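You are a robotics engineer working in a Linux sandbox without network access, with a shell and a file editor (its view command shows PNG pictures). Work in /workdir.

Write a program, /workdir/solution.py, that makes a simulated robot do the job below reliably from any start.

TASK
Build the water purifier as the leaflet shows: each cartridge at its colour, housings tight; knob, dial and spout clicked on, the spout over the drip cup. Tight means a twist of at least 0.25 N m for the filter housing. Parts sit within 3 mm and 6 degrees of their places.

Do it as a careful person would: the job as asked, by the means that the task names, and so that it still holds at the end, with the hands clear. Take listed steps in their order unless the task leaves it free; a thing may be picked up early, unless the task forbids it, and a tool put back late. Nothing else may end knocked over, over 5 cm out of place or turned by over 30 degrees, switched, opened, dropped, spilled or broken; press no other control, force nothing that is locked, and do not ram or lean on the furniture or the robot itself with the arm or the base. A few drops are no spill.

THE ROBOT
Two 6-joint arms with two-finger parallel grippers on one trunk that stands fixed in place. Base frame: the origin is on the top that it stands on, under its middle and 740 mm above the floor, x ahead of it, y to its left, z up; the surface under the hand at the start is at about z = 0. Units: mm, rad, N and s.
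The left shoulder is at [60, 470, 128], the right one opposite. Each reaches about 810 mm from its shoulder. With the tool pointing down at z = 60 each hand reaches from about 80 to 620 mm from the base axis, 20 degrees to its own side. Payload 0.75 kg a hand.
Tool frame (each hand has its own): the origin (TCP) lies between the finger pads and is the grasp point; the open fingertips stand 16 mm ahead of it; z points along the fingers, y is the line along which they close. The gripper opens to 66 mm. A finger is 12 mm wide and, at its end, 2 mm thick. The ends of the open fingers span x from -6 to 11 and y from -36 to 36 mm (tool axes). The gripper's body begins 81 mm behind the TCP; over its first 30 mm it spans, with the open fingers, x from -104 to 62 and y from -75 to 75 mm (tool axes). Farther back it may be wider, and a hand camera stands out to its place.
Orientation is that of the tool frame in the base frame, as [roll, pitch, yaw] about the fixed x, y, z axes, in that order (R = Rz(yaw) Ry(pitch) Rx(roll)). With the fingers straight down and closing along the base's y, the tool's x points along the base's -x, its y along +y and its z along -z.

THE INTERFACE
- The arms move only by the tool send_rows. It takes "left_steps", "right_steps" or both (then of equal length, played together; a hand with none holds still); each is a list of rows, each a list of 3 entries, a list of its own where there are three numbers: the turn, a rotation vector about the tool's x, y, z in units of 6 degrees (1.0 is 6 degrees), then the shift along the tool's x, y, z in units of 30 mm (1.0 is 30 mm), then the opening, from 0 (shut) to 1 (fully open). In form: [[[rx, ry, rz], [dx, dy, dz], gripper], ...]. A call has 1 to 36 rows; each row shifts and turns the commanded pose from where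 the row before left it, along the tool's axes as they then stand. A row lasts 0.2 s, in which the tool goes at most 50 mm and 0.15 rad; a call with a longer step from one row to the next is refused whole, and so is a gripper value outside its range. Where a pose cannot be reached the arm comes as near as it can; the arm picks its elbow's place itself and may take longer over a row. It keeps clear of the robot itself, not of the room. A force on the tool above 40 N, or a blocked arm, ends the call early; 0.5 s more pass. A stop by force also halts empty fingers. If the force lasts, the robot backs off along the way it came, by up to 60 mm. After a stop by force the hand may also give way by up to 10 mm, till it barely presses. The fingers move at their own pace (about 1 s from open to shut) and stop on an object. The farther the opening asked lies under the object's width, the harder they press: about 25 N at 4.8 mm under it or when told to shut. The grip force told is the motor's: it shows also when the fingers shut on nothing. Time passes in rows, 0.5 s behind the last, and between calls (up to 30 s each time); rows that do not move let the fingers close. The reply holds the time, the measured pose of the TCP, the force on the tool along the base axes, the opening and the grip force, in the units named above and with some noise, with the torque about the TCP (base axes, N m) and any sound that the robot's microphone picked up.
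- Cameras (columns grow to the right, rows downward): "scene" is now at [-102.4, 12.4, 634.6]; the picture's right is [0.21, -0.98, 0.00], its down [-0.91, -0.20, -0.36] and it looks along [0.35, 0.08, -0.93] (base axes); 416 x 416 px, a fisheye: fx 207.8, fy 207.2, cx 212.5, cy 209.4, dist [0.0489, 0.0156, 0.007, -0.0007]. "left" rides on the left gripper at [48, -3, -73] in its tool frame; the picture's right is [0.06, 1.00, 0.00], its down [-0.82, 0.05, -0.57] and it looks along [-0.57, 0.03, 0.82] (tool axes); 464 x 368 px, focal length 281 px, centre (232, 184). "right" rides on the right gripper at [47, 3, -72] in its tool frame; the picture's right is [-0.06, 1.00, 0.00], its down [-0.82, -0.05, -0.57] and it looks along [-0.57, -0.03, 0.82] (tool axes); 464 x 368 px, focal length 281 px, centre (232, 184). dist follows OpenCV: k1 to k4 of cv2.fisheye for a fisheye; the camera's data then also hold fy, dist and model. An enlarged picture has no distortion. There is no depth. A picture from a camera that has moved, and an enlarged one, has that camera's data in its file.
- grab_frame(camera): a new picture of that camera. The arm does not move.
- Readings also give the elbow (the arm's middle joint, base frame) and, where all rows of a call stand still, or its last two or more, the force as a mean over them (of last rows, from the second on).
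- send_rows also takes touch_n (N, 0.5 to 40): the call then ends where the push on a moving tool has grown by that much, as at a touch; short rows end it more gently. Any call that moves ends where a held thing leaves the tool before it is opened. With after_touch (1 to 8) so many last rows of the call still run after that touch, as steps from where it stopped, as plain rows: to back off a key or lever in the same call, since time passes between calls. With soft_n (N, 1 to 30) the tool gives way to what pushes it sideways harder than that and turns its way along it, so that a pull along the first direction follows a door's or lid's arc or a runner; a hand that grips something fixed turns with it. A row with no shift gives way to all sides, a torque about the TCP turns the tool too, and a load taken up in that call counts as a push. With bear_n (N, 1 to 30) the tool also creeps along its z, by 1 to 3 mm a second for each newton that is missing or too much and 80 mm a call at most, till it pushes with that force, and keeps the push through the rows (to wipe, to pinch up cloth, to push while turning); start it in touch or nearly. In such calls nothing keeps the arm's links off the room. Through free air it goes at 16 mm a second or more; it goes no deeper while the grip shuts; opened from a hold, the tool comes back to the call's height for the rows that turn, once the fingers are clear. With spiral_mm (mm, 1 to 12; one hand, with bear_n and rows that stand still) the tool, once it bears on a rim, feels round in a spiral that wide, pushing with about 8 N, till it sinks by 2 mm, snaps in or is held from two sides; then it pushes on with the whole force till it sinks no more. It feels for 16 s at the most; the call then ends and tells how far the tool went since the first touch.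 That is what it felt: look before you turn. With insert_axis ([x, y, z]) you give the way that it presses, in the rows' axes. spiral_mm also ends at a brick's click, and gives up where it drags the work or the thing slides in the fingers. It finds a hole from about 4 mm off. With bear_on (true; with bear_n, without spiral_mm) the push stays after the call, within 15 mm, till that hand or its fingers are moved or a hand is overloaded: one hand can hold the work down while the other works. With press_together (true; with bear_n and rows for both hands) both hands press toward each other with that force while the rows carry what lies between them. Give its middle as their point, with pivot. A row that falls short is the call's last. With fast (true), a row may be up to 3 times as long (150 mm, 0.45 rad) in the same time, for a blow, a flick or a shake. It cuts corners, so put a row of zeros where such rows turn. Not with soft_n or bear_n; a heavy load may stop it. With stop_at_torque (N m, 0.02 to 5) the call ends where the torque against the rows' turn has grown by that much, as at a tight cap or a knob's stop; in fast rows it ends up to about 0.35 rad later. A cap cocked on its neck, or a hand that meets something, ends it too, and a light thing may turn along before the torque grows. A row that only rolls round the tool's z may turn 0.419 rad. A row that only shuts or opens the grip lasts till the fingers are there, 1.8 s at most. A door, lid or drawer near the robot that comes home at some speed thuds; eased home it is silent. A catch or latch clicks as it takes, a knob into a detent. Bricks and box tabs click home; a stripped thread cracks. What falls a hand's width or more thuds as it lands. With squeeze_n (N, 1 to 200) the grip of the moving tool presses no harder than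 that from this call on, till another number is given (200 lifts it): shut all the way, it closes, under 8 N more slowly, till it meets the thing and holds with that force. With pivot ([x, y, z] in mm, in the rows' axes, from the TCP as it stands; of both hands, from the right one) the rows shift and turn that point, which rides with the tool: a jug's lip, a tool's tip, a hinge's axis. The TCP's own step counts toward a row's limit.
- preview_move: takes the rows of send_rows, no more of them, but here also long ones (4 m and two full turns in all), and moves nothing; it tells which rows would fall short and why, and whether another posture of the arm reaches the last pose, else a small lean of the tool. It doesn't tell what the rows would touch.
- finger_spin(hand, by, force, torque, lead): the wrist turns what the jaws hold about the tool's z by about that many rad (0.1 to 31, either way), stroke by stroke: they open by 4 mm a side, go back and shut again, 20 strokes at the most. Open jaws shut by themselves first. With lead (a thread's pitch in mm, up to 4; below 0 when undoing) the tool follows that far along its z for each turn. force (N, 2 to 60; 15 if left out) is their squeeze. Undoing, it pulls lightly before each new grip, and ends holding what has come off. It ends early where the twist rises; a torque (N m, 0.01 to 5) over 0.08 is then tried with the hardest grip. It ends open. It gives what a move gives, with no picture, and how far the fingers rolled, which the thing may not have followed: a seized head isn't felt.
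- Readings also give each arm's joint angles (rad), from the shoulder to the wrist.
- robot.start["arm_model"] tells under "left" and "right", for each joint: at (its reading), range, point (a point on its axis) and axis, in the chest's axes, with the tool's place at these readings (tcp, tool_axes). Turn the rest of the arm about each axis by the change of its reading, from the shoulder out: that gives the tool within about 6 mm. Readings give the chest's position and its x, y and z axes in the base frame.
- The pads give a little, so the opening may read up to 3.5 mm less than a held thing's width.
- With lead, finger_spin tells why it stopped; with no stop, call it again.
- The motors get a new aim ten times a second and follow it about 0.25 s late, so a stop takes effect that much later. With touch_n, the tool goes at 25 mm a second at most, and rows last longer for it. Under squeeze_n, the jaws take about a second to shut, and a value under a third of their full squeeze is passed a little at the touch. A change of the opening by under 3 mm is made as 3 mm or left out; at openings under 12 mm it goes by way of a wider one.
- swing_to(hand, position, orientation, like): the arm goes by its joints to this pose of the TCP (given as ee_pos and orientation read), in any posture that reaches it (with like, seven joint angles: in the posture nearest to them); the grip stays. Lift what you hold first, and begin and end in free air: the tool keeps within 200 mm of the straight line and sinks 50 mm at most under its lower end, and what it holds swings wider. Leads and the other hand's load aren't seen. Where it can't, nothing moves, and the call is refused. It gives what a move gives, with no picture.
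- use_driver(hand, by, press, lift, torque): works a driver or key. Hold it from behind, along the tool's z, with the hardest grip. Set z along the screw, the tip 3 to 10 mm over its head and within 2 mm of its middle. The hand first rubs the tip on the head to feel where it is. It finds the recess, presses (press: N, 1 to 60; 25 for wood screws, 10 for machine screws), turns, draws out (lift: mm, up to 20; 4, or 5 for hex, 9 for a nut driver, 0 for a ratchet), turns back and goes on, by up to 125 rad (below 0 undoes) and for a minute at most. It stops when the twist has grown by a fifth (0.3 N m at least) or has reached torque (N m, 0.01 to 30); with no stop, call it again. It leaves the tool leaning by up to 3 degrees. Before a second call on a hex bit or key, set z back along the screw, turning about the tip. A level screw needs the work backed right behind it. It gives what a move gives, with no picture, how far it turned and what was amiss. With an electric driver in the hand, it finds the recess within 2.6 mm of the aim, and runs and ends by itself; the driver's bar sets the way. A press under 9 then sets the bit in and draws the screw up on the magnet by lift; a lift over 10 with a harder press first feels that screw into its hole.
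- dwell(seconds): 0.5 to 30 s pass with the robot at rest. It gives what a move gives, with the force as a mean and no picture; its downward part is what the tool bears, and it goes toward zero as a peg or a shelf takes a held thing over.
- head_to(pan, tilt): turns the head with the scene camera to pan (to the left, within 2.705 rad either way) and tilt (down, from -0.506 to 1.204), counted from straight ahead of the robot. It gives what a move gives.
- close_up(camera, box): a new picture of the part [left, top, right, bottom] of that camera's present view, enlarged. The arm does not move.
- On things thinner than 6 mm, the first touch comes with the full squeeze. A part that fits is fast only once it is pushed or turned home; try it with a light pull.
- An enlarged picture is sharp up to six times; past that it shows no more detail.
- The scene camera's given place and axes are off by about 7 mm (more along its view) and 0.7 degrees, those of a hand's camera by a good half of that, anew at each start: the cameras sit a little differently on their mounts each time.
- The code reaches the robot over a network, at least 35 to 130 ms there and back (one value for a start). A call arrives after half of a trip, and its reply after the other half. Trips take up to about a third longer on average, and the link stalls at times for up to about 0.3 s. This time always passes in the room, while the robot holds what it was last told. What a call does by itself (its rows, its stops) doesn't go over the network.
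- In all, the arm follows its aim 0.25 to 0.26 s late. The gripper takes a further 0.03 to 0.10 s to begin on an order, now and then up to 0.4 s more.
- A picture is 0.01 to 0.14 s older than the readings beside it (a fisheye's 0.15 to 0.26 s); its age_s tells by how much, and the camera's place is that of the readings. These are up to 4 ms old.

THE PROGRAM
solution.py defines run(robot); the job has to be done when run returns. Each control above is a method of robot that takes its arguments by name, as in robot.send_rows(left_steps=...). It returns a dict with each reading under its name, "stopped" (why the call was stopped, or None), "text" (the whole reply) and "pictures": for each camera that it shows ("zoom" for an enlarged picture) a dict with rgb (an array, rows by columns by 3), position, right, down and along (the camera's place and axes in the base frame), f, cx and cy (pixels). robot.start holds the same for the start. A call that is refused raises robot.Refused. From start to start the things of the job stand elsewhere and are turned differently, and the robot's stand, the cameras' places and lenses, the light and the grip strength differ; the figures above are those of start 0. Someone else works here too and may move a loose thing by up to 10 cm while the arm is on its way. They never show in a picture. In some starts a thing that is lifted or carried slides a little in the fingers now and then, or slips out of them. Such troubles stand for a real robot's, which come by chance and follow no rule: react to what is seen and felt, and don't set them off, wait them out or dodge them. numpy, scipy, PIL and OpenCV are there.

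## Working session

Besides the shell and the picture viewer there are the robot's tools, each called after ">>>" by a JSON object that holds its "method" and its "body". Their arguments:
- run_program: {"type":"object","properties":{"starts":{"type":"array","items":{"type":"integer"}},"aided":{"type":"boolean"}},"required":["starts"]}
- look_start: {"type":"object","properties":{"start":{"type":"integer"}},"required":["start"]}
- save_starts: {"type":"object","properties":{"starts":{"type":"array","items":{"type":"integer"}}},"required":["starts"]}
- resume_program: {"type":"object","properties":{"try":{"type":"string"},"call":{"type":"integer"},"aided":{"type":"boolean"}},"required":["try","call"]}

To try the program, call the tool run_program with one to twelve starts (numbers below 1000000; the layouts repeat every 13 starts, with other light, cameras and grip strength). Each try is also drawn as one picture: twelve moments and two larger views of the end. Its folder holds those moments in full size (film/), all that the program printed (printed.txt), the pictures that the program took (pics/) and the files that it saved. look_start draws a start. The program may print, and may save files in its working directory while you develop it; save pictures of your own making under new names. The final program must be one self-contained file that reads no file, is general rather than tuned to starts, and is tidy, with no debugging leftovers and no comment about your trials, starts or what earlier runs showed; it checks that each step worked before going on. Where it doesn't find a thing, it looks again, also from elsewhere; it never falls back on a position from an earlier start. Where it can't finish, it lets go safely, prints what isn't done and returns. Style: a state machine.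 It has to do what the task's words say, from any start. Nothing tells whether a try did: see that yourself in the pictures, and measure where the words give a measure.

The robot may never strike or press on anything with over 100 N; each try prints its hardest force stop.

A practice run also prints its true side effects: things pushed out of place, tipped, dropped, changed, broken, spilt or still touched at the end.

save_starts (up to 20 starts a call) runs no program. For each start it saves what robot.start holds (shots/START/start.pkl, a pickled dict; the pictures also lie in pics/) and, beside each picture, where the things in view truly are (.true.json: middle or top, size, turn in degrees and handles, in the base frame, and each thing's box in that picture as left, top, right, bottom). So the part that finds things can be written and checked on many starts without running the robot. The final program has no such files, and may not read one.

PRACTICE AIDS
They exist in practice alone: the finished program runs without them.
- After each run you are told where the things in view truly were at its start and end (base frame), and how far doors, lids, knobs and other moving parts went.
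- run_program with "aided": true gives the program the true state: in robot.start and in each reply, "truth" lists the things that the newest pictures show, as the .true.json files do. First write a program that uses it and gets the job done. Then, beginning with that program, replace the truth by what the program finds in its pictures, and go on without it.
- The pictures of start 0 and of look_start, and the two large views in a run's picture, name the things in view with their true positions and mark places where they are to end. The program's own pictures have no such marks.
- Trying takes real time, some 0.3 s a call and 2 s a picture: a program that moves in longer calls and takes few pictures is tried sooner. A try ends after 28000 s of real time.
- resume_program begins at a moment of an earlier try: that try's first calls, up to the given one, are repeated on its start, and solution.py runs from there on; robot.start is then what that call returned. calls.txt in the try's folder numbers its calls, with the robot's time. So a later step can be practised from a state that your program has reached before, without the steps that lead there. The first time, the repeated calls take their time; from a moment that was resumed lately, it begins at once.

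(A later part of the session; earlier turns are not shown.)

>>> {"method": "run_program", "body": {"starts": [111,112,113,114,115,116,117,118,119,120]}}

```text
start 111: the program ran to its end; ended at 1512 s after 896 calls; force stops 0; side effects: none; picture: runs/070_start111/film.png
truly, at the start (base frame, mm): purifier base middle [266.0, 8.0, 28.0], turned -170.0 degrees; sealing ring middle [353.0, 317.0, 17.0], turned -81.0 degrees; sediment cartridge middle [373.0, -270.0, 48.0], turned -103.0 degrees; sealing ring middle [338.0, 406.0, 17.0], turned -81.0 degrees; carbon cartridge middle [311.0, -445.0, 48.0], turned 77.0 degrees; sealing ring middle [324.0, 495.0, 17.0], turned -81.0 degrees; membrane cartridge middle [475.0, -229.0, 48.0], turned -67.0 degrees; spout collar middle [225.0, 378.0, 5.0], turned 157.0 degrees; drip cup middle [196.0, -198.0, 11.0], turned -99.0 degrees; drip grille middle [485.0, 167.0, 5.0], turned -178.0 degrees; filter housing middle [502.0, -117.0, 29.0], turned -102.0 degrees; filter housing middle [623.0, -239.0, 29.0], turned -51.0 degrees; filter housing middle [463.0, -360.0, 57.0], turned -124.0 degrees; swan-neck spout middle [316.0, -147.0, 73.0], turned -109.0 degrees; flow knob middle [215.0, -303.0, 10.0], turned -153.0 degrees; month dial middle [199.0, -410.0, 7.0], turned -120.0 degrees
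truly, at the end (base frame, mm): purifier base middle [270.0, 6.0, 28.0], turned -170.0 degrees; sealing ring middle [389.0, -8.0, 29.0], turned -108.0 degrees; sediment cartridge middle [389.0, -8.0, 90.0], turned -83.0 degrees; sealing ring middle [224.0, -37.0, 29.0], turned -58.0 degrees; carbon cartridge middle [306.0, -23.0, 90.0], turned 129.0 degrees; sealing ring middle [307.0, -22.0, 29.0], turned 165.0 degrees; membrane cartridge middle [224.0, -37.0, 90.0], turned -65.0 degrees; spout collar middle [151.0, -50.0, 31.0], turned 124.0 degrees; drip cup middle [142.0, 18.0, 37.0], turned -13.0 degrees; drip grille middle [142.0, 18.0, 47.0], turned 118.0 degrees; filter housing middle [389.0, -8.0, 88.0], turned 108.0 degrees; filter housing middle [224.0, -37.0, 87.0], turned 40.0 degrees; filter housing middle [306.0, -22.0, 87.0], turned 118.0 degrees; swan-neck spout middle [145.0, -20.0, 99.0], turned -168.0 degrees; flow knob middle [214.0, 41.0, 39.0], turned -143.0 degrees; month dial middle [375.0, 69.0, 36.0], turned 153.0 degrees
the purifier is built

start 112: the program ran to its end; ended at 1933 s after 1329 calls; force stops 0; side effects: none; picture: runs/070_start112/film.png
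truly, at the start (base frame, mm): purifier base middle [265.0, 42.0, 28.0], turned -179.0 degrees; sealing ring middle [303.0, 270.0, 17.0], turned -61.0 degrees; sediment cartridge middle [181.0, -259.0, 48.0], turned -74.0 degrees; sealing ring middle [259.0, 348.0, 17.0], turned -61.0 degrees; carbon cartridge middle [310.0, -446.0, 48.0], turned 37.0 degrees; sealing ring middle [215.0, 427.0, 17.0], turned -61.0 degrees; membrane cartridge middle [257.0, -288.0, 48.0], turned -115.0 degrees; spout collar middle [217.0, 168.0, 5.0], turned -49.0 degrees; drip cup middle [215.0, -374.0, 11.0], turned 154.0 degrees; drip grille middle [396.0, 353.0, 5.0], turned -85.0 degrees; filter housing middle [383.0, -158.0, 29.0], turned -57.0 degrees; filter housing middle [429.0, -303.0, 29.0], turned 160.0 degrees; filter housing middle [444.0, -401.0, 57.0], turned -96.0 degrees; swan-neck spout middle [251.0, -159.0, 73.0], turned -117.0 degrees; flow knob middle [281.0, -84.0, 10.0], turned 46.0 degrees; month dial middle [127.0, -136.0, 7.0], turned 40.0 degrees
truly, at the end (base frame, mm): purifier base middle [265.0, 43.0, 28.0], turned -179.0 degrees; sediment cartridge middle [381.0, 11.0, 90.0], turned -142.0 degrees; sealing ring middle [297.0, 10.0, 29.0], turned -138.0 degrees; carbon cartridge middle [297.0, 10.0, 90.0], turned 47.0 degrees; sealing ring middle [213.0, 9.0, 29.0], turned -22.0 degrees; membrane cartridge middle [213.0, 8.0, 90.0], turned -170.0 degrees; spout collar middle [292.0, -400.0, 5.0], turned -7.0 degrees; drip cup middle [142.0, 77.0, 37.0], turned 61.0 degrees; drip grille middle [141.0, 77.0, 47.0], turned -13.0 degrees; filter housing middle [381.0, 12.0, 87.0], turned 132.0 degrees; filter housing middle [213.0, 8.0, 87.0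], turned 102.0 degrees; filter housing middle [297.0, 10.0, 87.0], turned 178.0 degrees; swan-neck spout middle [251.0, -158.0, 73.0], turned -118.0 degrees; flow knob middle [216.0, 86.0, 39.0], turned -3.0 degrees; month dial middle [379.0, 90.0, 36.0], turned 133.0 degrees; ribbed board middle [259.0, 348.0, 7.0], turned -61.0 degrees
setback: the filter housing 1 is not where it was
not done: spout collar, spout

start 113: the program ran to its end; ended at 1881 s after 997 calls; force stops 0; side effects: none; picture: runs/070_start113/film.png
truly, at the start (base frame, mm): purifier base middle [327.0, -36.0, 28.0], turned 3.0 degrees; sealing ring middle [423.0, 181.0, 17.0], turned -95.0 degrees; sediment cartridge middle [316.0, -404.0, 48.0], turned -72.0 degrees; sealing ring middle [432.0, 271.0, 17.0], turned -95.0 degrees; carbon cartridge middle [255.0, -433.0, 48.0], turned -88.0 degrees; sealing ring middle [440.0, 360.0, 17.0], turned -95.0 degrees; membrane cartridge middle [317.0, -299.0, 48.0], turned 81.0 degrees; spout collar middle [310.0, 142.0, 5.0], turned 127.0 degrees; drip cup middle [235.0, -280.0, 11.0], turned -179.0 degrees; drip grille middle [223.0, 337.0, 5.0], turned -138.0 degrees; filter housing middle [346.0, -172.0, 57.0], turned -97.0 degrees; filter housing middle [421.0, -318.0, 29.0], turned -98.0 degrees; filter housing middle [405.0, -482.0, 29.0], turned -176.0 degrees; swan-neck spout middle [229.0, -182.0, 73.0], turned -103.0 degrees; flow knob middle [513.0, -340.0, 10.0], turned -134.0 degrees; month dial middle [136.0, -244.0, 7.0], turned -30.0 degrees
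truly, at the end (base frame, mm): purifier base middle [327.0, -36.0, 28.0], turned 3.0 degrees; sealing ring middle [378.0, 1.0, 29.0], turned -107.0 degrees; sediment cartridge middle [210.0, -9.0, 90.0], turned -103.0 degrees; carbon cartridge middle [294.0, -4.0, 90.0], turned -35.0 degrees; membrane cartridge middle [378.0, 0.0, 90.0], turned 86.0 degrees; spout collar middle [451.0, 6.0, 31.0], turned -151.0 degrees; drip cup middle [451.0, -65.0, 37.0], turned 157.0 degrees; drip grille middle [450.0, -65.0, 47.0], turned -108.0 degrees; filter housing middle [294.0, -4.0, 87.0], turned 93.0 degrees; filter housing middle [210.0, -9.0, 87.0], turned 87.0 degrees; filter housing middle [378.0, 1.0, 87.0], turned 128.0 degrees; swan-neck spout middle [284.0, -141.0, 24.0], turned -87.0 degrees; flow knob middle [378.0, -77.0, 39.0], turned -80.0 degrees; month dial middle [215.0, -87.0, 36.0], turned -15.0 degrees; ribbed board middle [431.0, 271.0, 7.0], turned -95.0 degrees; peg block middle [249.0, -190.0, 14.0], turned -105.0 degrees
setback: the right arm was stopped: stopped in row 4 (right hand): the held thing left the tool; the commanded pose is now the measured one
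setback: the spout is not where it was
setback: the spout is not where it was
setback: the spout is not where it was
setback: the spout is not where it was
setback: the spout is not where it was
setback: the spout is not where it was
setback: the spout is not where it was
setback: the spout is not where it was
setback: the spout is not where it was
setback: the spout is not where it was
not done: spout

start 114: the program ran to its end; ended at 1409 s after 887 calls; force stops 0; side effects: none; picture: runs/070_start114/film.png
truly, at the start (base frame, mm): purifier base middle [305.0, 68.0, 28.0], turned -3.0 degrees; sealing ring middle [462.0, 265.0, 17.0], turned -77.0 degrees; sediment cartridge middle [375.0, -313.0, 48.0], turned -88.0 degrees; sealing ring middle [442.0, 353.0, 17.0], turned -77.0 degrees; carbon cartridge middle [326.0, -443.0, 48.0], turned -117.0 degrees; sealing ring middle [422.0, 441.0, 17.0], turned -77.0 degrees; membrane cartridge middle [371.0, -222.0, 48.0], turned 86.0 degrees; spout collar middle [253.0, 446.0, 5.0], turned -11.0 degrees; drip cup middle [203.0, -216.0, 11.0], turned -138.0 degrees; drip grille middle [299.0, 204.0, 5.0], turned 65.0 degrees; filter housing middle [500.0, -178.0, 29.0], turned 170.0 degrees; filter housing middle [488.0, -312.0, 29.0], turned -92.0 degrees; filter housing middle [496.0, -487.0, 29.0], turned -178.0 degrees; swan-neck spout middle [363.0, -109.0, 73.0], turned -97.0 degrees; flow knob middle [314.0, -228.0, 10.0], turned 9.0 degrees; month dial middle [68.0, -322.0, 7.0], turned -11.0 degrees
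truly, at the end (base frame, mm): purifier base middle [305.0, 68.0, 28.0], turned -3.0 degrees; sealing ring middle [360.0, 98.0, 29.0], turned -105.0 degrees; sediment cartridge middle [192.0, 108.0, 90.0], turned -107.0 degrees; sealing ring middle [276.0, 103.0, 29.0], turned -133.0 degrees; carbon cartridge middle [276.0, 104.0, 90.0], turned 19.0 degrees; membrane cartridge middle [360.0, 98.0, 90.0], turned 108.0 degrees; spout collar middle [434.0, 95.0, 31.0], turned 33.0 degrees; drip cup middle [426.0, 26.0, 37.0], turned -131.0 degrees; drip grille middle [426.0, 26.0, 47.0], turned -165.0 degrees; filter housing middle [360.0, 99.0, 87.0], turned 104.0 degrees; filter housing middle [276.0, 104.0, 87.0], turned -143.0 degrees; filter housing middle [192.0, 108.0, 87.0], turned -147.0 degrees; swan-neck spout middle [432.0, 64.0, 99.0], turned -3.0 degrees; flow knob middle [351.0, 21.0, 39.0], turned 33.0 degrees; month dial middle [188.0, 31.0, 36.0], turned -111.0 degrees; ribbed board middle [442.0, 353.0, 7.0], turned -77.0 degrees
setback: the filter housing 2 is not where it was
the purifier is built

start 115: the program ran to its end; ended at 1482 s after 918 calls; force stops 0; side effects: none; picture: runs/070_start115/film.png
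truly, at the start (base frame, mm): purifier base middle [357.0, -3.0, 28.0], turned -100.0 degrees; sealing ring middle [373.0, 223.0, 17.0], turned -86.0 degrees; sediment cartridge middle [171.0, -320.0, 48.0], turned -119.0 degrees; sealing ring middle [366.0, 313.0, 17.0], turned -86.0 degrees; carbon cartridge middle [195.0, -393.0, 48.0], turned 96.0 degrees; sealing ring middle [359.0, 402.0, 17.0], turned -86.0 degrees; membrane cartridge middle [297.0, -301.0, 48.0], turned 77.0 degrees; spout collar middle [203.0, 188.0, 5.0], turned -73.0 degrees; drip cup middle [251.0, -479.0, 11.0], turned 59.0 degrees; drip grille middle [277.0, 401.0, 5.0], turned 119.0 degrees; filter housing middle [462.0, -251.0, 29.0], turned 178.0 degrees; filter housing middle [370.0, -317.0, 29.0], turned 87.0 degrees; filter housing middle [480.0, -406.0, 29.0], turned 159.0 degrees; swan-neck spout middle [260.0, -231.0, 73.0], turned -89.0 degrees; flow knob middle [131.0, -218.0, 10.0], turned -12.0 degrees; month dial middle [143.0, -122.0, 7.0], turned -100.0 degrees
truly, at the end (base frame, mm): purifier base middle [356.0, -4.0, 28.0], turned -100.0 degrees; sealing ring middle [380.0, -61.0, 29.0], turned -103.0 degrees; sediment cartridge middle [409.0, 103.0, 90.0], turned 48.0 degrees; sealing ring middle [395.0, 21.0, 29.0], turned -112.0 degrees; carbon cartridge middle [395.0, 22.0, 90.0], turned 17.0 degrees; membrane cartridge middle [380.0, -62.0, 90.0], turned 47.0 degrees; spout collar middle [368.0, -135.0, 31.0], turned -52.0 degrees; drip cup middle [299.0, -118.0, 37.0], turned -90.0 degrees; drip grille middle [299.0, -119.0, 47.0], turned -127.0 degrees; filter housing middle [409.0, 104.0, 87.0], turned -149.0 degrees; filter housing middle [380.0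, -62.0, 87.0], turned 97.0 degrees; filter housing middle [395.0, 21.0, 87.0], turned 97.0 degrees; swan-neck spout middle [337.0, -129.0, 99.0], turned -100.0 degrees; flow knob middle [304.0, -44.0, 39.0], turned -136.0 degrees; month dial middle [333.0, 117.0, 36.0], turned 12.0 degrees; ribbed board middle [366.0, 312.0, 7.0], turned -86.0 degrees
setback: the filter housing 1 has not stayed where it was put
the purifier is built

start 116: the program ran to its end; ended at 1524 s after 964 calls; force stops 0; side effects: none; picture: runs/070_start116/film.png
truly, at the start (base frame, mm): purifier base middle [424.0, -43.0, 28.0], turned 98.0 degrees; sealing ring middle [274.0, 148.0, 17.0], turned -87.0 degrees; sediment cartridge middle [298.0, -483.0, 48.0], turned -101.0 degrees; sealing ring middle [269.0, 238.0, 17.0], turned -87.0 degrees; carbon cartridge middle [311.0, -578.0, 48.0], turned -4.0 degrees; sealing ring middle [264.0, 328.0, 17.0], turned -87.0 degrees; membrane cartridge middle [314.0, -375.0, 48.0], turned 105.0 degrees; spout collar middle [180.0, 143.0, 5.0], turned 23.0 degrees; drip cup middle [164.0, -221.0, 11.0], turned 129.0 degrees; drip grille middle [357.0, 350.0, 5.0], turned 14.0 degrees; filter housing middle [475.0, -280.0, 29.0], turned -10.0 degrees; filter housing middle [427.0, -392.0, 57.0], turned -115.0 degrees; filter housing middle [573.0, -452.0, 29.0], turned -19.0 degrees; swan-neck spout middle [326.0, -274.0, 73.0], turned -90.0 degrees; flow knob middle [282.0, -130.0, 10.0], turned 156.0 degrees; month dial middle [394.0, -515.0, 7.0], turned 173.0 degrees
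truly, at the end (base frame, mm): purifier base middle [424.0, -43.0, 28.0], turned 98.0 degrees; sealing ring middle [383.0, 5.0, 29.0], turned -88.0 degrees; sediment cartridge middle [406.0, -162.0, 90.0], turned -59.0 degrees; sealing ring middle [395.0, -78.0, 29.0], turned -118.0 degrees; carbon cartridge middle [395.0, -78.0, 90.0], turned 66.0 degrees; membrane cartridge middle [382.0, 4.0, 90.0], turned 141.0 degrees; spout collar middle [372.0, 78.0, 31.0], turned 88.0 degrees; drip cup middle [442.0, 82.0, 37.0], turned 146.0 degrees; drip grille middle [442.0, 82.0, 47.0], turned 47.0 degrees; filter housing middle [382.0, 4.0, 87.0], turned 13.0 degrees; filter housing middle [394.0, -79.0, 87.0], turned 100.0 degrees; filter housing middle [406.0, -162.0, 87.0], turned 77.0 degrees; swan-neck spout middle [402.0, 83.0, 99.0], turned 101.0 degrees; flow knob middle [460.0, 11.0, 39.0], turned 104.0 degrees; month dial middle [483.0, -151.0, 36.0], turned 142.0 degrees; peg block middle [348.0, -273.0, 14.0], turned -90.0 degrees
setback: the filter housing 1 is not where it was
setback: the spout has slid in the fingers
the purifier is built

start 117: the program ran to its end; ended at 2100 s after 1151 calls; force stops 0; side effects: none; picture: runs/070_start117/film.png
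truly, at the start (base frame, mm): purifier base middle [273.0, 33.0, 28.0], turned 156.0 degrees; sealing ring middle [377.0, 315.0, 17.0], turned -79.0 degrees; sediment cartridge middle [318.0, -372.0, 48.0], turned -26.0 degrees; sealing ring middle [360.0, 403.0, 17.0], turned -79.0 degrees; carbon cartridge middle [261.0, -470.0, 48.0], turned -103.0 degrees; sealing ring middle [343.0, 492.0, 17.0], turned -79.0 degrees; membrane cartridge middle [395.0, -259.0, 48.0], turned 60.0 degrees; spout collar middle [248.0, 264.0, 5.0], turned -68.0 degrees; drip cup middle [196.0, -228.0, 11.0], turned 112.0 degrees; drip grille middle [494.0, 448.0, 5.0], turned -50.0 degrees; filter housing middle [464.0, -160.0, 29.0], turned -14.0 degrees; filter housing middle [493.0, -298.0, 57.0], turned -85.0 degrees; filter housing middle [445.0, -403.0, 29.0], turned -160.0 degrees; swan-neck spout middle [313.0, -147.0, 73.0], turned -104.0 degrees; flow knob middle [80.0, -260.0, 10.0], turned 38.0 degrees; month dial middle [193.0, -303.0, 7.0], turned 97.0 degrees
truly, at the end (base frame, mm): purifier base middle [273.0, 33.0, 28.0], turned 156.0 degrees; sealing ring middle [364.0, -44.0, 29.0], turned -112.0 degrees; sediment cartridge middle [365.0, -44.0, 90.0], turned -57.0 degrees; sealing ring middle [288.0, -11.0, 29.0], turned -177.0 degrees; carbon cartridge middle [287.0, -11.0, 90.0], turned -45.0 degrees; sealing ring middle [210.0, 23.0, 29.0], turned 74.0 degrees; membrane cartridge middle [211.0, 23.0, 90.0], turned 37.0 degrees; spout collar middle [143.0, 52.0, 31.0], turned 55.0 degrees; drip cup middle [175.0, 114.0, 37.0], turned -161.0 degrees; drip grille middle [175.0, 114.0, 47.0], turned 4.0 degrees; filter housing middle [211.0, 23.0, 87.0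], turned 102.0 degrees; filter housing middle [288.0, -11.0, 87.0], turned 153.0 degrees; filter housing middle [364.0, -44.0, 87.0], turned 144.0 degrees; swan-neck spout middle [155.0, 81.0, 99.0], turned 156.0 degrees; flow knob middle [245.0, 93.0, 39.0], turned -136.0 degrees; month dial middle [396.0, 27.0, 36.0], turned -8.0 degrees
setback: the sealing ring 2 is not in the fingers
setback: the filter housing 2 is not in the fingers
setback: the filter housing 2 is not where it was
setback: the filter housing 3 has slid in the fingers
setback: the filter housing 3 does not take the thread
the purifier is built

start 118: the program ran to its end; ended at 1814 s after 1150 calls; force stops 0; side effects: none; picture: runs/070_start118/film.png
truly, at the start (base frame, mm): purifier base middle [243.0, -9.0, 28.0], turned 87.0 degrees; sealing ring middle [394.0, 170.0, 17.0], turned -93.0 degrees; sediment cartridge middle [324.0, -387.0, 48.0], turned -77.0 degrees; sealing ring middle [399.0, 260.0, 17.0], turned -93.0 degrees; carbon cartridge middle [311.0, -448.0, 48.0], turned -93.0 degrees; sealing ring middle [405.0, 350.0, 17.0], turned -93.0 degrees; membrane cartridge middle [344.0, -317.0, 48.0], turned 93.0 degrees; spout collar middle [487.0, -50.0, 5.0], turned 112.0 degrees; drip cup middle [196.0, -439.0, 11.0], turned 104.0 degrees; drip grille middle [504.0, 209.0, 5.0], turned -167.0 degrees; filter housing middle [457.0, -195.0, 29.0], turned 67.0 degrees; filter housing middle [453.0, -311.0, 29.0], turned 4.0 degrees; filter housing middle [415.0, -480.0, 29.0], turned 157.0 degrees; swan-neck spout middle [291.0, -237.0, 73.0], turned -80.0 degrees; flow knob middle [476.0, -382.0, 10.0], turned 127.0 degrees; month dial middle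 [126.0, -290.0, 7.0], turned 80.0 degrees
truly, at the end (base frame, mm): purifier base middle [242.0, -2.0, 28.0], turned 87.0 degrees; sealing ring middle [211.0, 53.0, 29.0], turned -59.0 degrees; sediment cartridge middle [203.0, -115.0, 90.0], turned -65.0 degrees; sealing ring middle [207.0, -31.0, 29.0], turned -64.0 degrees; carbon cartridge middle [207.0, -31.0, 90.0], turned -26.0 degrees; membrane cartridge middle [211.0, 52.0, 90.0], turned -170.0 degrees; spout collar middle [214.0, 126.0, 31.0], turned 93.0 degrees; drip cup middle [283.0, 118.0, 37.0], turned 42.0 degrees; drip grille middle [282.0, 118.0, 47.0], turned -131.0 degrees; filter housing middle [211.0, 53.0, 87.0], turned -180.0 degrees; filter housing middle [203.0, -115.0, 87.0], turned 141.0 degrees; filter housing middle [207.0, -31.0, 87.0], turned 93.0 degrees; swan-neck spout middle [245.0, 126.0, 99.0], turned 89.0 degrees; flow knob middle [288.0, 45.0, 39.0], turned 88.0 degrees; month dial middle [280.0, -119.0, 36.0], turned 1.0 degrees; ribbed board middle [399.0, 260.0, 7.0], turned -93.0 degrees
setback: the spout does not sit right
setback: the spout is not where it was
setback: the spout does not sit right
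setback: the spout is not where it was
setback: the spout does not sit right
setback: the spout is not where it was
the purifier is built

start 119: the program ran to its end; ended at 1424 s after 892 calls; force stops 0; side effects: none; picture: runs/070_start119/film.png
truly, at the start (base frame, mm): purifier base middle [301.0, -6.0, 28.0], turned -94.0 degrees; sealing ring middle [339.0, 240.0, 17.0], turned -92.0 degrees; sediment cartridge middle [306.0, -378.0, 48.0], turned -127.0 degrees; sealing ring middle [343.0, 330.0, 17.0], turned -92.0 degrees; carbon cartridge middle [278.0, -508.0, 48.0], turned -112.0 degrees; sealing ring middle [346.0, 419.0, 17.0], turned -92.0 degrees; membrane cartridge middle [378.0, -318.0, 48.0], turned 9.0 degrees; spout collar middle [437.0, 26.0, 5.0], turned 36.0 degrees; drip cup middle [158.0, -49.0, 11.0], turned -156.0 degrees; drip grille middle [160.0, 108.0, 5.0], turned -17.0 degrees; filter housing middle [368.0, -227.0, 57.0], turned -88.0 degrees; filter housing middle [486.0, -342.0, 29.0], turned 0.0 degrees; filter housing middle [524.0, -465.0, 29.0], turned 176.0 degrees; swan-neck spout middle [210.0, -223.0, 73.0], turned -97.0 degrees; flow knob middle [335.0, -463.0, 10.0], turned -86.0 degrees; month dial middle [85.0, -239.0, 7.0], turned -165.0 degrees
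truly, at the end (base frame, mm): purifier base middle [301.0, -6.0, 28.0], turned -94.0 degrees; sealing ring middle [331.0, -61.0, 29.0], turned -143.0 degrees; sediment cartridge middle [343.0, 106.0, 90.0], turned 113.0 degrees; carbon cartridge middle [337.0, 23.0, 90.0], turned -90.0 degrees; sealing ring middle [337.0, 22.0, 29.0], turned -140.0 degrees; membrane cartridge middle [330.0, -61.0, 90.0], turned 3.0 degrees; spout collar middle [325.0, -135.0, 31.0], turned 88.0 degrees; drip cup middle [255.0, -127.0, 37.0], turned 101.0 degrees; drip grille middle [254.0, -127.0, 47.0], turned -87.0 degrees; filter housing middle [337.0, 22.0, 87.0], turned 125.0 degrees; filter housing middle [331.0, -61.0, 87.0], turned 115.0 degrees; filter housing middle [343.0, 106.0, 87.0], turned 122.0 degrees; swan-neck spout middle [294.0, -133.0, 99.0], turned -93.0 degrees; flow knob middle [253.0, -51.0, 39.0], turned -41.0 degrees; month dial middle [266.0, 112.0, 36.0], turned 71.0 degrees; ribbed board middle [343.0, 329.0, 7.0], turned -92.0 degrees
the purifier is built

start 120: the program ran to its end; ended at 1333 s after 810 calls; force stops 0; side effects: none; picture: runs/070_start120/film.png
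truly, at the start (base frame, mm): purifier base middle [274.0, 54.0, 28.0], turned 13.0 degrees; sealing ring middle [379.0, 265.0, 17.0], turned -90.0 degrees; sediment cartridge middle [352.0, -361.0, 48.0], turned 21.0 degrees; sealing ring middle [379.0, 355.0, 17.0], turned -90.0 degrees; carbon cartridge middle [292.0, -441.0, 48.0], turned -13.0 degrees; sealing ring middle [378.0, 445.0, 17.0], turned -90.0 degrees; membrane cartridge middle [299.0, -238.0, 48.0], turned -74.0 degrees; spout collar middle [483.0, 302.0, 5.0], turned -143.0 degrees; drip cup middle [582.0, -276.0, 11.0], turned 93.0 degrees; drip grille middle [170.0, 277.0, 5.0], turned -36.0 degrees; filter housing middle [476.0, -173.0, 29.0], turned -42.0 degrees; filter housing middle [423.0, -277.0, 57.0], turned -80.0 degrees; filter housing middle [454.0, -461.0, 29.0], turned -131.0 degrees; swan-neck spout middle [329.0, -147.0, 73.0], turned -103.0 degrees; flow knob middle [502.0, 19.0, 10.0], turned -160.0 degrees; month dial middle [127.0, -276.0, 7.0], turned 83.0 degrees
truly, at the end (base frame, mm): purifier base middle [274.0, 54.0, 28.0], turned 13.0 degrees; sealing ring middle [319.0, 99.0, 29.0], turned -118.0 degrees; sediment cartridge middle [154.0, 62.0, 90.0], turned 24.0 degrees; carbon cartridge middle [236.0, 80.0, 90.0], turned -66.0 degrees; membrane cartridge middle [318.0, 99.0, 90.0], turned -23.0 degrees; spout collar middle [390.0, 116.0, 31.0], turned -50.0 degrees; drip cup middle [401.0, 47.0, 37.0], turned 156.0 degrees; drip grille middle [401.0, 48.0, 49.0], turned -42.0 degrees; filter housing middle [318.0, 99.0, 87.0], turned 96.0 degrees; filter housing middle [236.0, 81.0, 87.0], turned 160.0 degrees; filter housing middle [154.0, 62.0, 87.0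], turned 150.0 degrees; swan-neck spout middle [396.0, 85.0, 99.0], turned 11.0 degrees; flow knob middle [331.0, 22.0, 39.0], turned -105.0 degrees; month dial middle [171.0, -14.0, 36.0], turned 14.0 degrees; ribbed board middle [379.0, 355.0, 7.0], turned -90.0 degrees
the purifier is built
```

View /workdir/runs/070_start112/film.png

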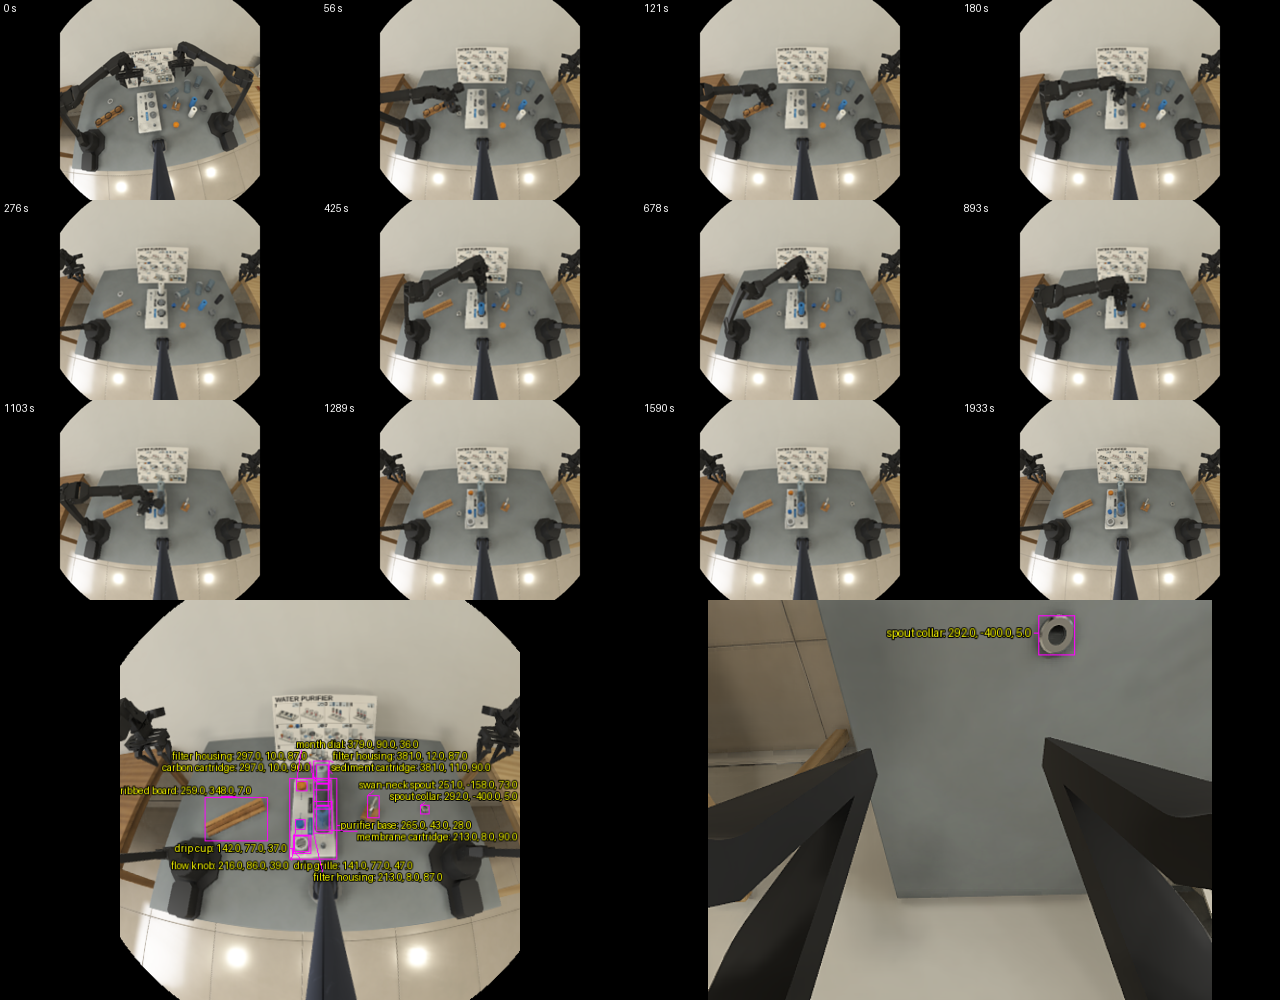

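View /workdir/runs/070_start113/film.png

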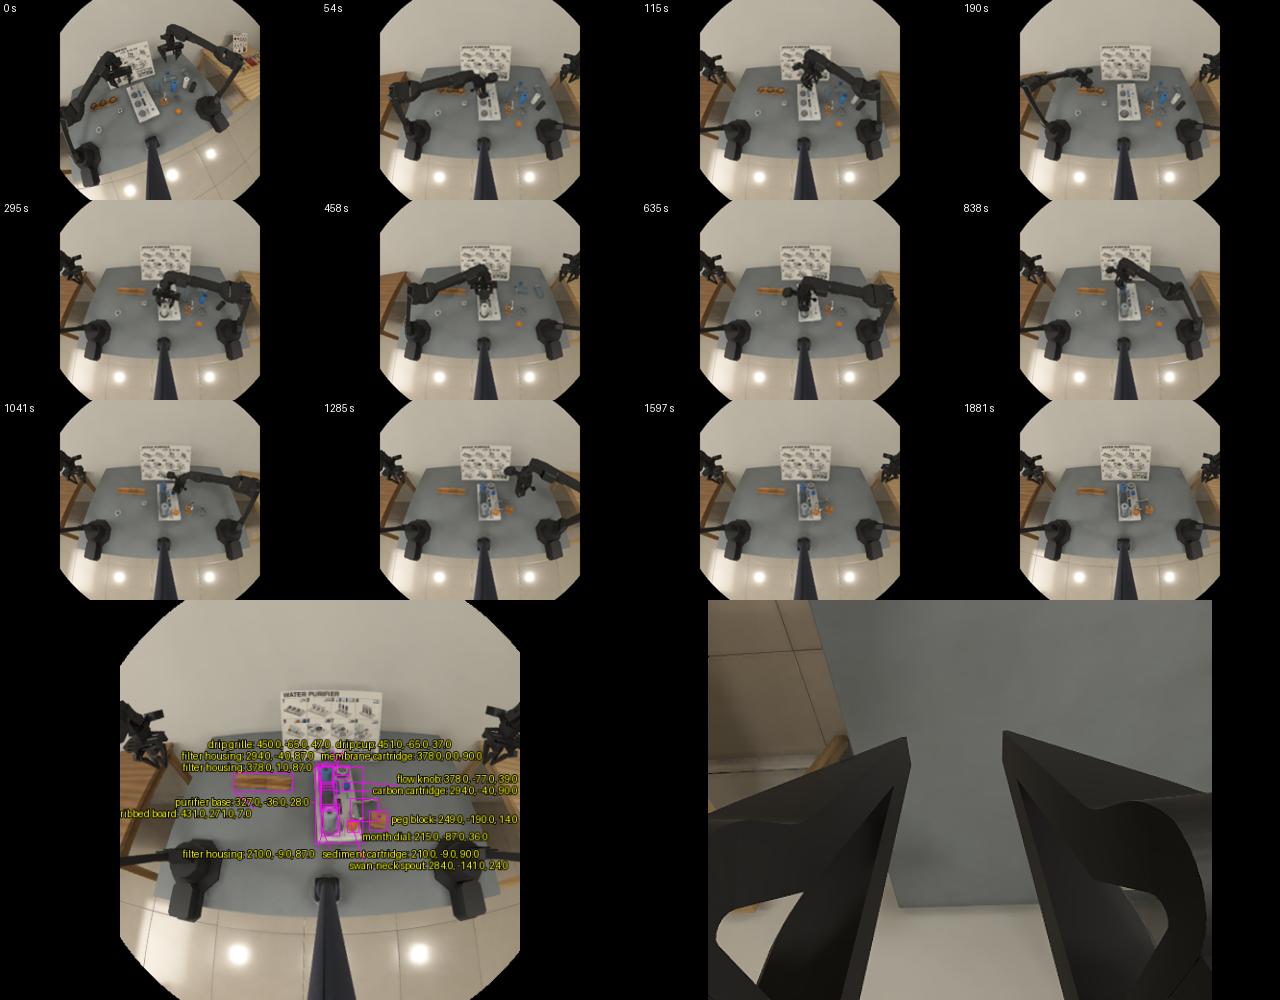

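```bash
cd /workdir/runs/070_start112; ls; ls pics | wc -l; wc -l calls.txt; sed -n '770,900p' calls.txt | cut -c1-200; ls /workdir/dev
```

```text
calls.txt
film
film.png
pics
printed.txt
solution.py
1120
1329 calls.txt
770 1265.8 s send_rows
771 1267.9 s send_rows
772 1267.9 s grab_frame
773 1268.0 s close_up
774 1273.0 s send_rows
775 1273.1 s grab_frame
776 1273.2 s grab_frame
777 1273.3 s close_up
778 1276.0 s send_rows
779 1276.7 s send_rows
780 1277.5 s send_rows
781 1279.5 s send_rows
782 1281.1 s send_rows
783 1282.1 s send_rows
784 1284.5 s send_rows
785 1284.6 s grab_frame
786 1284.7 s close_up
787 1289.2 s send_rows
788 1289.4 s close_up
789 1289.6 s close_up
790 1289.8 s close_up
791 1290.0 s close_up
792 1290.1 s close_up
793 1290.3 s close_up
794 1290.5 s close_up
795 1290.7 s close_up
796 1294.8 s send_rows
797 1300.9 s send_rows
798 1301.0 s grab_frame
799 1301.0 s close_up
800 1303.3 s send_rows
801 1304.1 s send_rows
802 1307.2 s send_rows
803 1308.0 s send_rows
804 1309.1 s send_rows
805 1311.1 s send_rows
806 1311.2 s grab_frame
807 1311.3 s close_up
808 1318.7 s send_rows
809 1318.8 s grab_frame
810 1318.8 s close_up
811 1321.8 s send_rows
812 1323.7 s send_rows
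813 1324.6 s send_rows
814 1326.8 s send_rows
815 1326.9 s grab_frame
816 1327.0 s close_up
817 1333.4 s send_rows
818 1333.5 s close_up
819 1333.7 s close_up
820 1333.9 s close_up
821 1334.1 s close_up
822 1334.2 s close_up
823 1334.4 s close_up
824 1334.6 s close_up
825 1334.8 s close_up
826 1338.9 s send_rows
827 1341.9 s send_rows
828 1342.0 s grab_frame
829 1342.0 s close_up
830 1345.9 s send_rows
831 1348.9 s send_rows
832 1348.9 s grab_frame
833 1349.0 s close_up
834 1351.2 s send_rows
835 1354.3 s send_rows
836 1355.3 s send_rows
837 1356.9 s send_rows
838 1358.8 s send_rows
839 1358.9 s grab_frame
840 1359.0 s close_up
841 1361.5 s send_rows
842 1361.5 s grab_frame
843 1361.6 s close_up
844 1364.6 s send_rows
845 1366.6 s send_rows
846 1367.6 s send_rows
847 1370.0 s send_rows
848 1370.1 s grab_frame
849 1370.1 s close_up
850 1373.6 s send_rows
851 1373.7 s close_up
852 1373.9 s close_up
853 1374.1 s close_up
854 1374.3 s close_up
855 1374.5 s close_up
856 1374.7 s close_up
857 1375.0 s close_up
858 1375.2 s close_up
859 1379.3 s send_rows
860 1382.3 s send_rows
861 1382.4 s grab_frame
862 1382.5 s close_up
863 1386.3 s send_rows
864 1389.3 s send_rows
865 1389.3 s grab_frame
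866 1389.4 s close_up
867 1391.6 s send_rows
868 1394.7 s send_rows
869 1395.5 s send_rows
870 1396.2 s send_rows
871 1397.0 s send_rows
872 1397.8 s send_rows
873 1398.6 s send_rows
874 1399.3 s send_rows
875 1400.1 s send_rows
876 1401.8 s send_rows
877 1403.8 s send_rows
878 1403.8 s grab_frame
879 1403.9 s close_up
880 1406.4 s send_rows
881 1406.5 s grab_frame
882 1406.6 s close_up
883 1409.5 s send_rows
884 1411.4 s send_rows
885 1412.4 s send_rows
886 1414.6 s send_rows
887 1414.7 s grab_frame
888 1414.7 s close_up
889 1418.2 s send_rows
890 1418.3 s close_up
891 1418.5 s close_up
892 1418.7 s close_up
893 1418.9 s close_up
894 1419.1 s close_up
895 1419.3 s close_up
896 1419.5 s close_up
897 1419.7 s close_up
898 1423.9 s send_rows
899 1426.9 s send_rows
900 1427.0 s grab_frame
RES
RESUME
a1.py
a2.py
a3.py
a4.py
a5.py
a6.py
a7.py
armfit.py
ba.py
ba2.py
build.py
c1.py
c2.py
c3.py
c4.py
c5.py
c6.py
c7.py
c8.py
c9.py
cal2.py
cal3.py
d1.py
d2.py
dbg.py
dr.py
e.py
e1.py
e2.py
e3.py
e4.py
e5.py
e6.py
e7.py
e8.py
e_path.py
ed.py
f1.py
f2.py
final_v14.py
final_v15.py
fing.py
fing2.py
fing3.py
grip_view.py
h1.py
h2.py
h3.py
h4.py
h5.py
h6.py
hd1.py
hd2.py
hd3.py
hd4.py
hd5.py
hd6.py
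hd7.py
k1.py
k2.py
k3.py
ld.py
lg.sh
lib.py
m1.py
mont.py
off.py
ortho.py
p1.py
p2.py
p3.py
p4.py
p5.py
play.py
q1.py
q2.py
q3.py
q4.py
q5.py
r1.py
r2.py
r3.py
r4.py
r5.py
r6.py
r7.py
reach.py
refine.py
s1.py
sag.py
sc.py
sp1.py
src
src_v1
src_v10
src_v11
src_v12
src_v13
src_v14
src_v15
src_v2
src_v3
src_v4
src_v5
src_v6
src_v7
src_v7b
src_v8
t1.py
t2.py
t3.py
t4.py
t_cal.py
t_look.py
t_res.py
t_sp.py
t_spy.py
undef.py
v1.py
v2.py
wv.py
x.py
x_base.py
y.py
```

```bash
cd /workdir/dev; cat src/50_planning.py; sed -n '/^class Kind/,$p' src/20_shapes.py
```

```text
# ---------------------------------------------------------------- planning

BACK_OFF = 60.0  # along the fingers, before a grasp and after a release
HOVER = 10.0  # under a part that waits over its place
LIFT = 25.0  # off the table
HOOK_TILTS = 13 * DEG, 7 * DEG  # of a ring, as it is dipped over its head and as it is let go
CRAMPED = 4.0  # what a stance loses if the hand barely clears what is around
FOLDED = 140.0  # nearer than this to its shoulder's axis, a hand may meet its own arm


def clearance(points, solids, limit=26.0):
    """The least distance of each set of points (..., n, 3) from the solids, up to the limit."""
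    flat = points.reshape(-1, 3)
    least = np.full(len(flat), float(limit))
    x, y, z = np.ascontiguousarray(flat.T, np.float32)
    for solid in solids:
        reach = np.abs(solid.pose[:3, :3]) @ np.r_[solid.half[:1], solid.half[-2:]] + limit
        low, high = np.float32([solid.pose[:3, 3] - reach, solid.pose[:3, 3] + reach])
        near = np.flatnonzero((z < high[2]) & (x > low[0]) & (x < high[0]) & (y > low[1]) & (y < high[1]))
        if len(near):
            least[near] = np.minimum(least[near], solid.distance(flat[near]))
    return least.reshape(points.shape[:-1]).min(-1)


def surface_points(shape, around=10):
    """Points over the outside of a shape's cylinders."""
    points = []
    for solid in shape.solids:
        radius, half = solid.half
        rings = grid(np.arange(around) * 2 * np.pi / around, np.linspace(-half, half, 2 + int(half / 10)))
        points.append(carry(solid.pose, np.c_[radius * np.cos(rings[:, 0]), radius * np.sin(rings[:, 0]), rings[:, 1]]))
    return np.concatenate(points)


def spread_over(poses, points):
    return points @ np.swapaxes(poses[..., :3, :3], -1, -2) + poses[..., None, :3, 3]


def arm_clearance(arm, q, points, solids, limit=26.0):
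    """Room of the hand's points and of the arm's links from the solids and the table."""
    elbow, wrist, tool = arm.links(q)
    hand = spread_over(tool, points)
    links = elbow[..., None, :] + np.linspace(0, 1, 8)[:, None] * (wrist - elbow)[..., None, :]
    return np.min([clearance(hand, solids, limit), hand[..., 2].min(-1), clearance(links, solids, limit + 38) - 38], 0)


def plan_path(arm, goal, points, solids, margin=35.0):
    """Corners of a way through joint space that keeps a margin, except near its own ends."""
    start = arm.joints
    ends = np.array([start, goal])
    end_room = arm_clearance(arm, ends, points, solids, margin + 5)
    end_points = spread_over(arm.forward(ends), points[::12])
    random = np.random.default_rng(0)

    def is_free(a, b):
        q = np.linspace(a, b, 3 + int(np.abs(b - a) @ (45, 45, 30, 16, 16, 9)))
        spots = spread_over(arm.forward(q), points[::12])
        gone = np.linalg.norm(spots[:, None] - end_points, axis=-1).max(-1)
        needed = np.minimum(margin, (end_room - 3 + 0.25 * np.maximum(gone - 20, 0)).min(1))
        return np.all(arm_clearance(arm, q, points, solids, margin + 5) >= needed)

    def raised(q, up, back):
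        pose = arm.forward(q)
        inward = unit((arm.shoulder - pose[:3, 3]) * (1, 1, 0))
        lifted, room = arm.solve(shifted(pose, up * UP + back * inward))
        return lifted if room > 0 and np.abs(lifted - q).max() < 1.2 else q - np.array([0, up / 520, 0, 0, 0, 0])

    if is_free(start, goal):
        return [start, goal]
    lifts = [(0, 0), (50, 0), (100, 0), (100, 50), (160, 0), (170, 70), (240, 50), (300, 100)]
    exits = [[(up, q) for up, back in lifts for q in [raised(end, up, back)] if not up or is_free(end, q)]
             for end in ends]
    for _, a, b in sorted(((i + j, a, b) for i, a in exits[0] for j, b in exits[1]), key=lambda way: way[0]):
        if is_free(a, b):
            return [start, a, b, goal]
    trees = [[[end, q] for _, q in found] for end, found in zip(ends, exits)]
    for attempt in range(500):
        grown, other = trees[attempt % 2], trees[1 - attempt % 2]
        branch = grown[random.integers(len(grown))]
        q = branch[-1] + random.normal((0, -0.1, 0, 0, 0, 0), (0.15, 0.15, 0.2, 0.2, 0.25, 0.4))
        if arm.solve(arm.forward(q))[1] < 0 or q[4] < 0.2 or not is_free(branch[-1], q):
            continue
        grown.append(branch + [q])
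        for far in sorted(other, key=lambda way: way[-1][1])[:2]:
            if is_free(q, far[-1]):
                way = grown[-1] + far[::-1]
                return way[::-1] if attempt % 2 else way
    if margin > 12:
        return plan_path(arm, goal, points, solids, margin / 2)
    raise Trouble("no free way for the arm")


def spread_for(kind, letting_go=False):
    """The opening with which the fingers come to a part or leave it."""
    return min(kind.width + (10 if kind.wall or letting_go else 20), FULL_OPENING)


def pinches(kind, hold):
    """Tool poses in a part's own frame for one way to take it, and their leans."""
    slim = hold.past == 0
    leans = np.array([0, 8, 16, 24, 31, 37, 43, 48] + ([] if slim else [56, 65, 75, 85, 95])) * DEG
    bearings, leans, aside, rolls = grid(np.arange(hold.sides) * 2 * np.pi / hold.sides, np.r_[leans, -leans[1:]],
                                         np.unique([-kind.wall, kind.wall]), span(0.41 * bool(hold.out), 0.2)).T
    axes = turn(0, rolls) @ tool_axes(bearings, leans)
    pads = PINCH - hold.past * UP + slim * 2.75 * np.sign(leans)[:, None] * X_AXIS + aside[:, None] * Y_AXIS
    heights = hold.height + slim * 2.5 * np.abs(np.sin(leans))
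    return pose_of(axes, heights[:, None] * UP + hold.out * X_AXIS - (axes @ pads[..., None])[..., 0]), np.abs(leans)


def flipped(shape):
    """The step that turns a round shape end over end where it stands."""
    return pose_of(turn(0, np.pi), UP * shape.height)


@cache
def grasps_of(kind, awkward=False):
    """The tool poses in a part's own frame that keep the hand clear of the part, what each costs, and what more
    it costs to push with it. Where it lies awkwardly, a round part may also be taken across or by its other end."""
    found, solids = [], kind.shape.solids
    for hold in kind.holds:
        grasps, leans = pinches(kind, hold)
        fits = clearance(spread_over(grasps, hand_points(kind.width)[FINGER_POINTS:]), solids) > 8
        if kind is SWAN_NECK:
            for distance in np.arange(0, BACK_OFF, 8):
                fits &= clearance(spread_over(backed(grasps, distance), hand_points(spread_for(kind))), solids) > 6
            flat = np.abs(grasps[:, 0, 1]) < 0.01
            for opening in (kind.width, kind.width + 12):
                fits &= flat | (clearance(spread_over(grasps, hand_points(opening)), solids[2:]) > 8)
        costs = hold.cost + (3.0 if kind.wall else 0.6) * leans[fits]
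        found.append((grasps[fits], costs, np.full(len(costs), hold.out / 50)))
    if awkward and kind.shape.round and not kind.wall:
        grasps, leans = pinches(kind, Hold(kind.shape.height / 2, 4))
        across = grasps[leans > 50 * DEG]
        grasps = np.concatenate([across, flipped(kind.shape) @ np.concatenate([across, found[-1][0]])])
        grasps = grasps[clearance(spread_over(grasps, hand_points(kind.width)), solids) > -0.7]
        found.append((grasps, np.ones(len(grasps)), np.ones(len(grasps))))
    return [np.concatenate(column) for column in zip(*found)]


def backed(tool, distance=BACK_OFF):
    return shifted(tool, -distance * tool[..., :3, 2])


def stance_quality(arm, tools, rise, opening, solids, shut=None):
    """How well the arm can stand at tool poses, come to them along the fingers, shut them so far
    and rise from them: at most 2, and minus infinity if it cannot."""
    if len(tools) > 400:
        return np.concatenate([stance_quality(arm, some, rise, opening, solids, shut)
                               for some in np.array_split(tools, len(tools) // 300 + 1)])
    ways = np.stack([tools, backed(tools), shifted(tools, rise * UP), backed(tools, BACK_OFF / 2),
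                     shifted(tools, rise / 2 * UP)], 1)
    q, room = arm.solve(ways)
    room = room.min(1)
    able = (room > 0) & (np.ptp(q, axis=1).max(1) < 1.0)
    if shut is not None:
        able &= clearance(spread_over(tools, hand_points(shut)[:TIP_POINTS]), solids) > 0
    quality = np.full(len(tools), -np.inf)
    if able.any():
        points = hand_points(opening)
        tips = spread_over(shifted(tools[able], 6 * UP), points[:TIP_POINTS])
        tips = np.minimum(clearance(tips, solids), tips[..., 2].min(-1))
        rest = arm_clearance(arm, q[able], points[TIP_POINTS:], solids).min(1)
        twist = np.abs(q[able, 0, 3]) * 0.15 + np.abs(q[able, 0, 5]) * 0.05 + np.abs(tools[able, 2, 1])
        least = np.minimum(tips + 1, rest)
        cramped = np.select([least > 5, least > -1], [0, CRAMPED + 0.3 * (5 - least)], np.inf)
        folded = np.linalg.norm((spread_over(ways[able, :3], points[FINGER_POINTS:]) - arm.shoulder)[..., :2], axis=-1)
        cramped += np.clip((FOLDED - folded.min((1, 2))) / 10, 0, 3)
        quality[able] = np.minimum(room[able] / 0.3, 1) ** 0.5 + np.minimum(rest / 25, 1) - twist - cramped
    return quality


def hooked(grasps, tilt):
    """Grasps of a ring, turned about its held wall so that its free side dips."""
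    wall = (grasps @ np.r_[PINCH, 1])[..., :3] * (1, 1, 0)
    axes = rotation(np.cross(unit(wall), UP) * tilt)
    return pose_of(axes, wall - (axes @ wall[..., None])[..., 0]) @ grasps


class Kind:
    """A kind of part: how it is held and how it goes on."""
    shape: object
    width: float  # between the fingers
    holds: tuple
    rest: float   # height of its foot over the deck when it is home
    entry: float  # how far above that it first meets what it goes on
    drop: float = 0.0  # how far over its rest it is let go
    wall: float = 0.0  # radius at which it is taken by its wall
    straddle: float = 0.0  # the opening with which the fingertips come to push it home
    clicks: bool = False
    long: bool = False  # whether the hand that holds it sees too little of it


SEAL = Kind(RING, 5.5, (Hold(1.2),), rest=0, entry=16, drop=14, wall=27, straddle=52)
FILTER = Kind(CARTRIDGE, 40, (Hold(80, 8), Hold(60, 8, 0.3)), rest=16, entry=14)
BOWL = Kind(HOUSING, 54, (Hold(95, 8), Hold(65, 8, 0.3)), rest=5, entry=106, drop=10, long=True)
MONTH_DIAL = Kind(DIAL, 39.5, (Hold(3),), rest=3, entry=9, straddle=20, clicks=True)
FLOW_KNOB = Kind(KNOB, 29.5, (Hold(6),), rest=3, entry=9, straddle=13, clicks=True)
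DRIP_CUP = Kind(CUP, 54, (Hold(9),), rest=0, entry=5)
DRIP_GRILLE = Kind(GRILLE, 47, (Hold(5), Hold(6.5, cost=0.6)), rest=16, entry=6, drop=2, straddle=36)
SPOUT_COLLAR = Kind(COLLAR, 36, (Hold(2), Hold(4.5, cost=0.5)), rest=0, entry=25)
SWAN_NECK = Kind(SPOUT, 10, (Hold(88, 13, 0, 2), Hold(52, 11, 0.4, 24), Hold(52, 5, 0.8, 24),
                             Hold(120, 13, 0.2, 2, out=38)), rest=10.3, entry=15, clicks=True, long=True)

# Colours, as the ranges of lightness and of blueness against the table.
WHITE = (0.33, 2.0), (-0.25, 0.12)
PALE = (0.1, 2.0), (-0.2, 0.1)
GREY = (-0.9, -0.1), (-0.08, 0.12)
BLACK = (-4.0, -0.55), (-0.8, 0.25)
BLUE = (-0.8, 0.5), (0.6, 3.0)
CLEAR = (-0.45, 0.25), (0.05, 0.45)
ORANGE = (-0.8, 0.5), (-4.0, -1.25)
WOOD = (-0.9, 0.3), (-1.25, -0.45)
CHROME = (-1.5, 2.0), (-0.45, -0.025)
# Wider ranges for a part that has fallen: it may lie in the shade, show a dull side or mirror the base.
DULL = (-0.9, 2.0), (-0.25, 0.12)
WIDER = {WHITE: DULL, PALE: DULL, GREY: DULL, CHROME: ((-1.5, 2.0), (-0.45, 0.1))}


@dataclass(eq=False)
class Part:
    name: str
    kind: Kind
    colour: tuple
    seat: np.ndarray         # where it belongs, in the frame of the purifier's base
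    pose: np.ndarray = None  # where it is, if that is known
    home: bool = False       # whether it is on its seat
    done: bool = False       # whether it is also fast there
    losses: tuple = ()       # the poses from which it has gone missing since it was last lifted
    leads: tuple = ()        # the poses at which it has been made out since it went missing
    rivals: tuple = ()       # other poses that would explain the picture in which it has been made out
    fallen: bool = False     # whether it has ever gone missing
    tried: tuple = ()        # the tool's poses at the grasps that have failed since it was last lifted
    turned: float = 0.0      # how far it has been screwed on
    tries: int = 0

    @property
    def solids(self):
        return [solid.placed(self.pose) for solid in self.kind.shape.solids]

    def is_like(self, other):
        return (self.kind, self.colour) == (other.kind, other.colour)

    def lose(self, pose):
        self.losses, self.pose, self.fallen = (*self.losses, pose), None, True
        self.home = self.done = False

    def swap(self, twin):
        """Lets a part just like this one take its role."""
        for name in ("pose", "losses", "leads", "rivals", "fallen", "tried"):
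            vars(self)[name], vars(twin)[name] = getattr(twin, name), getattr(self, name)


def leaflet_steps():
    """The parts in the leaflet's order."""
    steps = [(f"sealing ring {i + 1}", SEAL, BLACK, at) for i, at in enumerate(BASE.heads)]
    steps += [(f"{name} cartridge", FILTER, colour, at)
              for name, colour, at in zip(("sediment", "carbon", "membrane"), (WHITE, BLACK, BLUE), BASE.heads)]
    steps += [(f"filter housing {i + 1}", BOWL, CLEAR, BASE.heads[i]) for i in (1, 0, 2)]
    steps += [("month dial", MONTH_DIAL, ORANGE, BASE.dial_post), ("flow knob", FLOW_KNOB, BLUE, BASE.knob_post),
              ("drip cup", DRIP_CUP, GREY, BASE.seat), ("drip grille", DRIP_GRILLE, PALE, BASE.seat),
              ("spout collar", SPOUT_COLLAR, CHROME, BASE.stub), ("spout", SWAN_NECK, CHROME, BASE.stub)]
    return [Part(name, kind, colour, pose_of(turn(2, -90 * DEG), at + UP * kind.rest))
            for name, kind, colour, at in steps]
```

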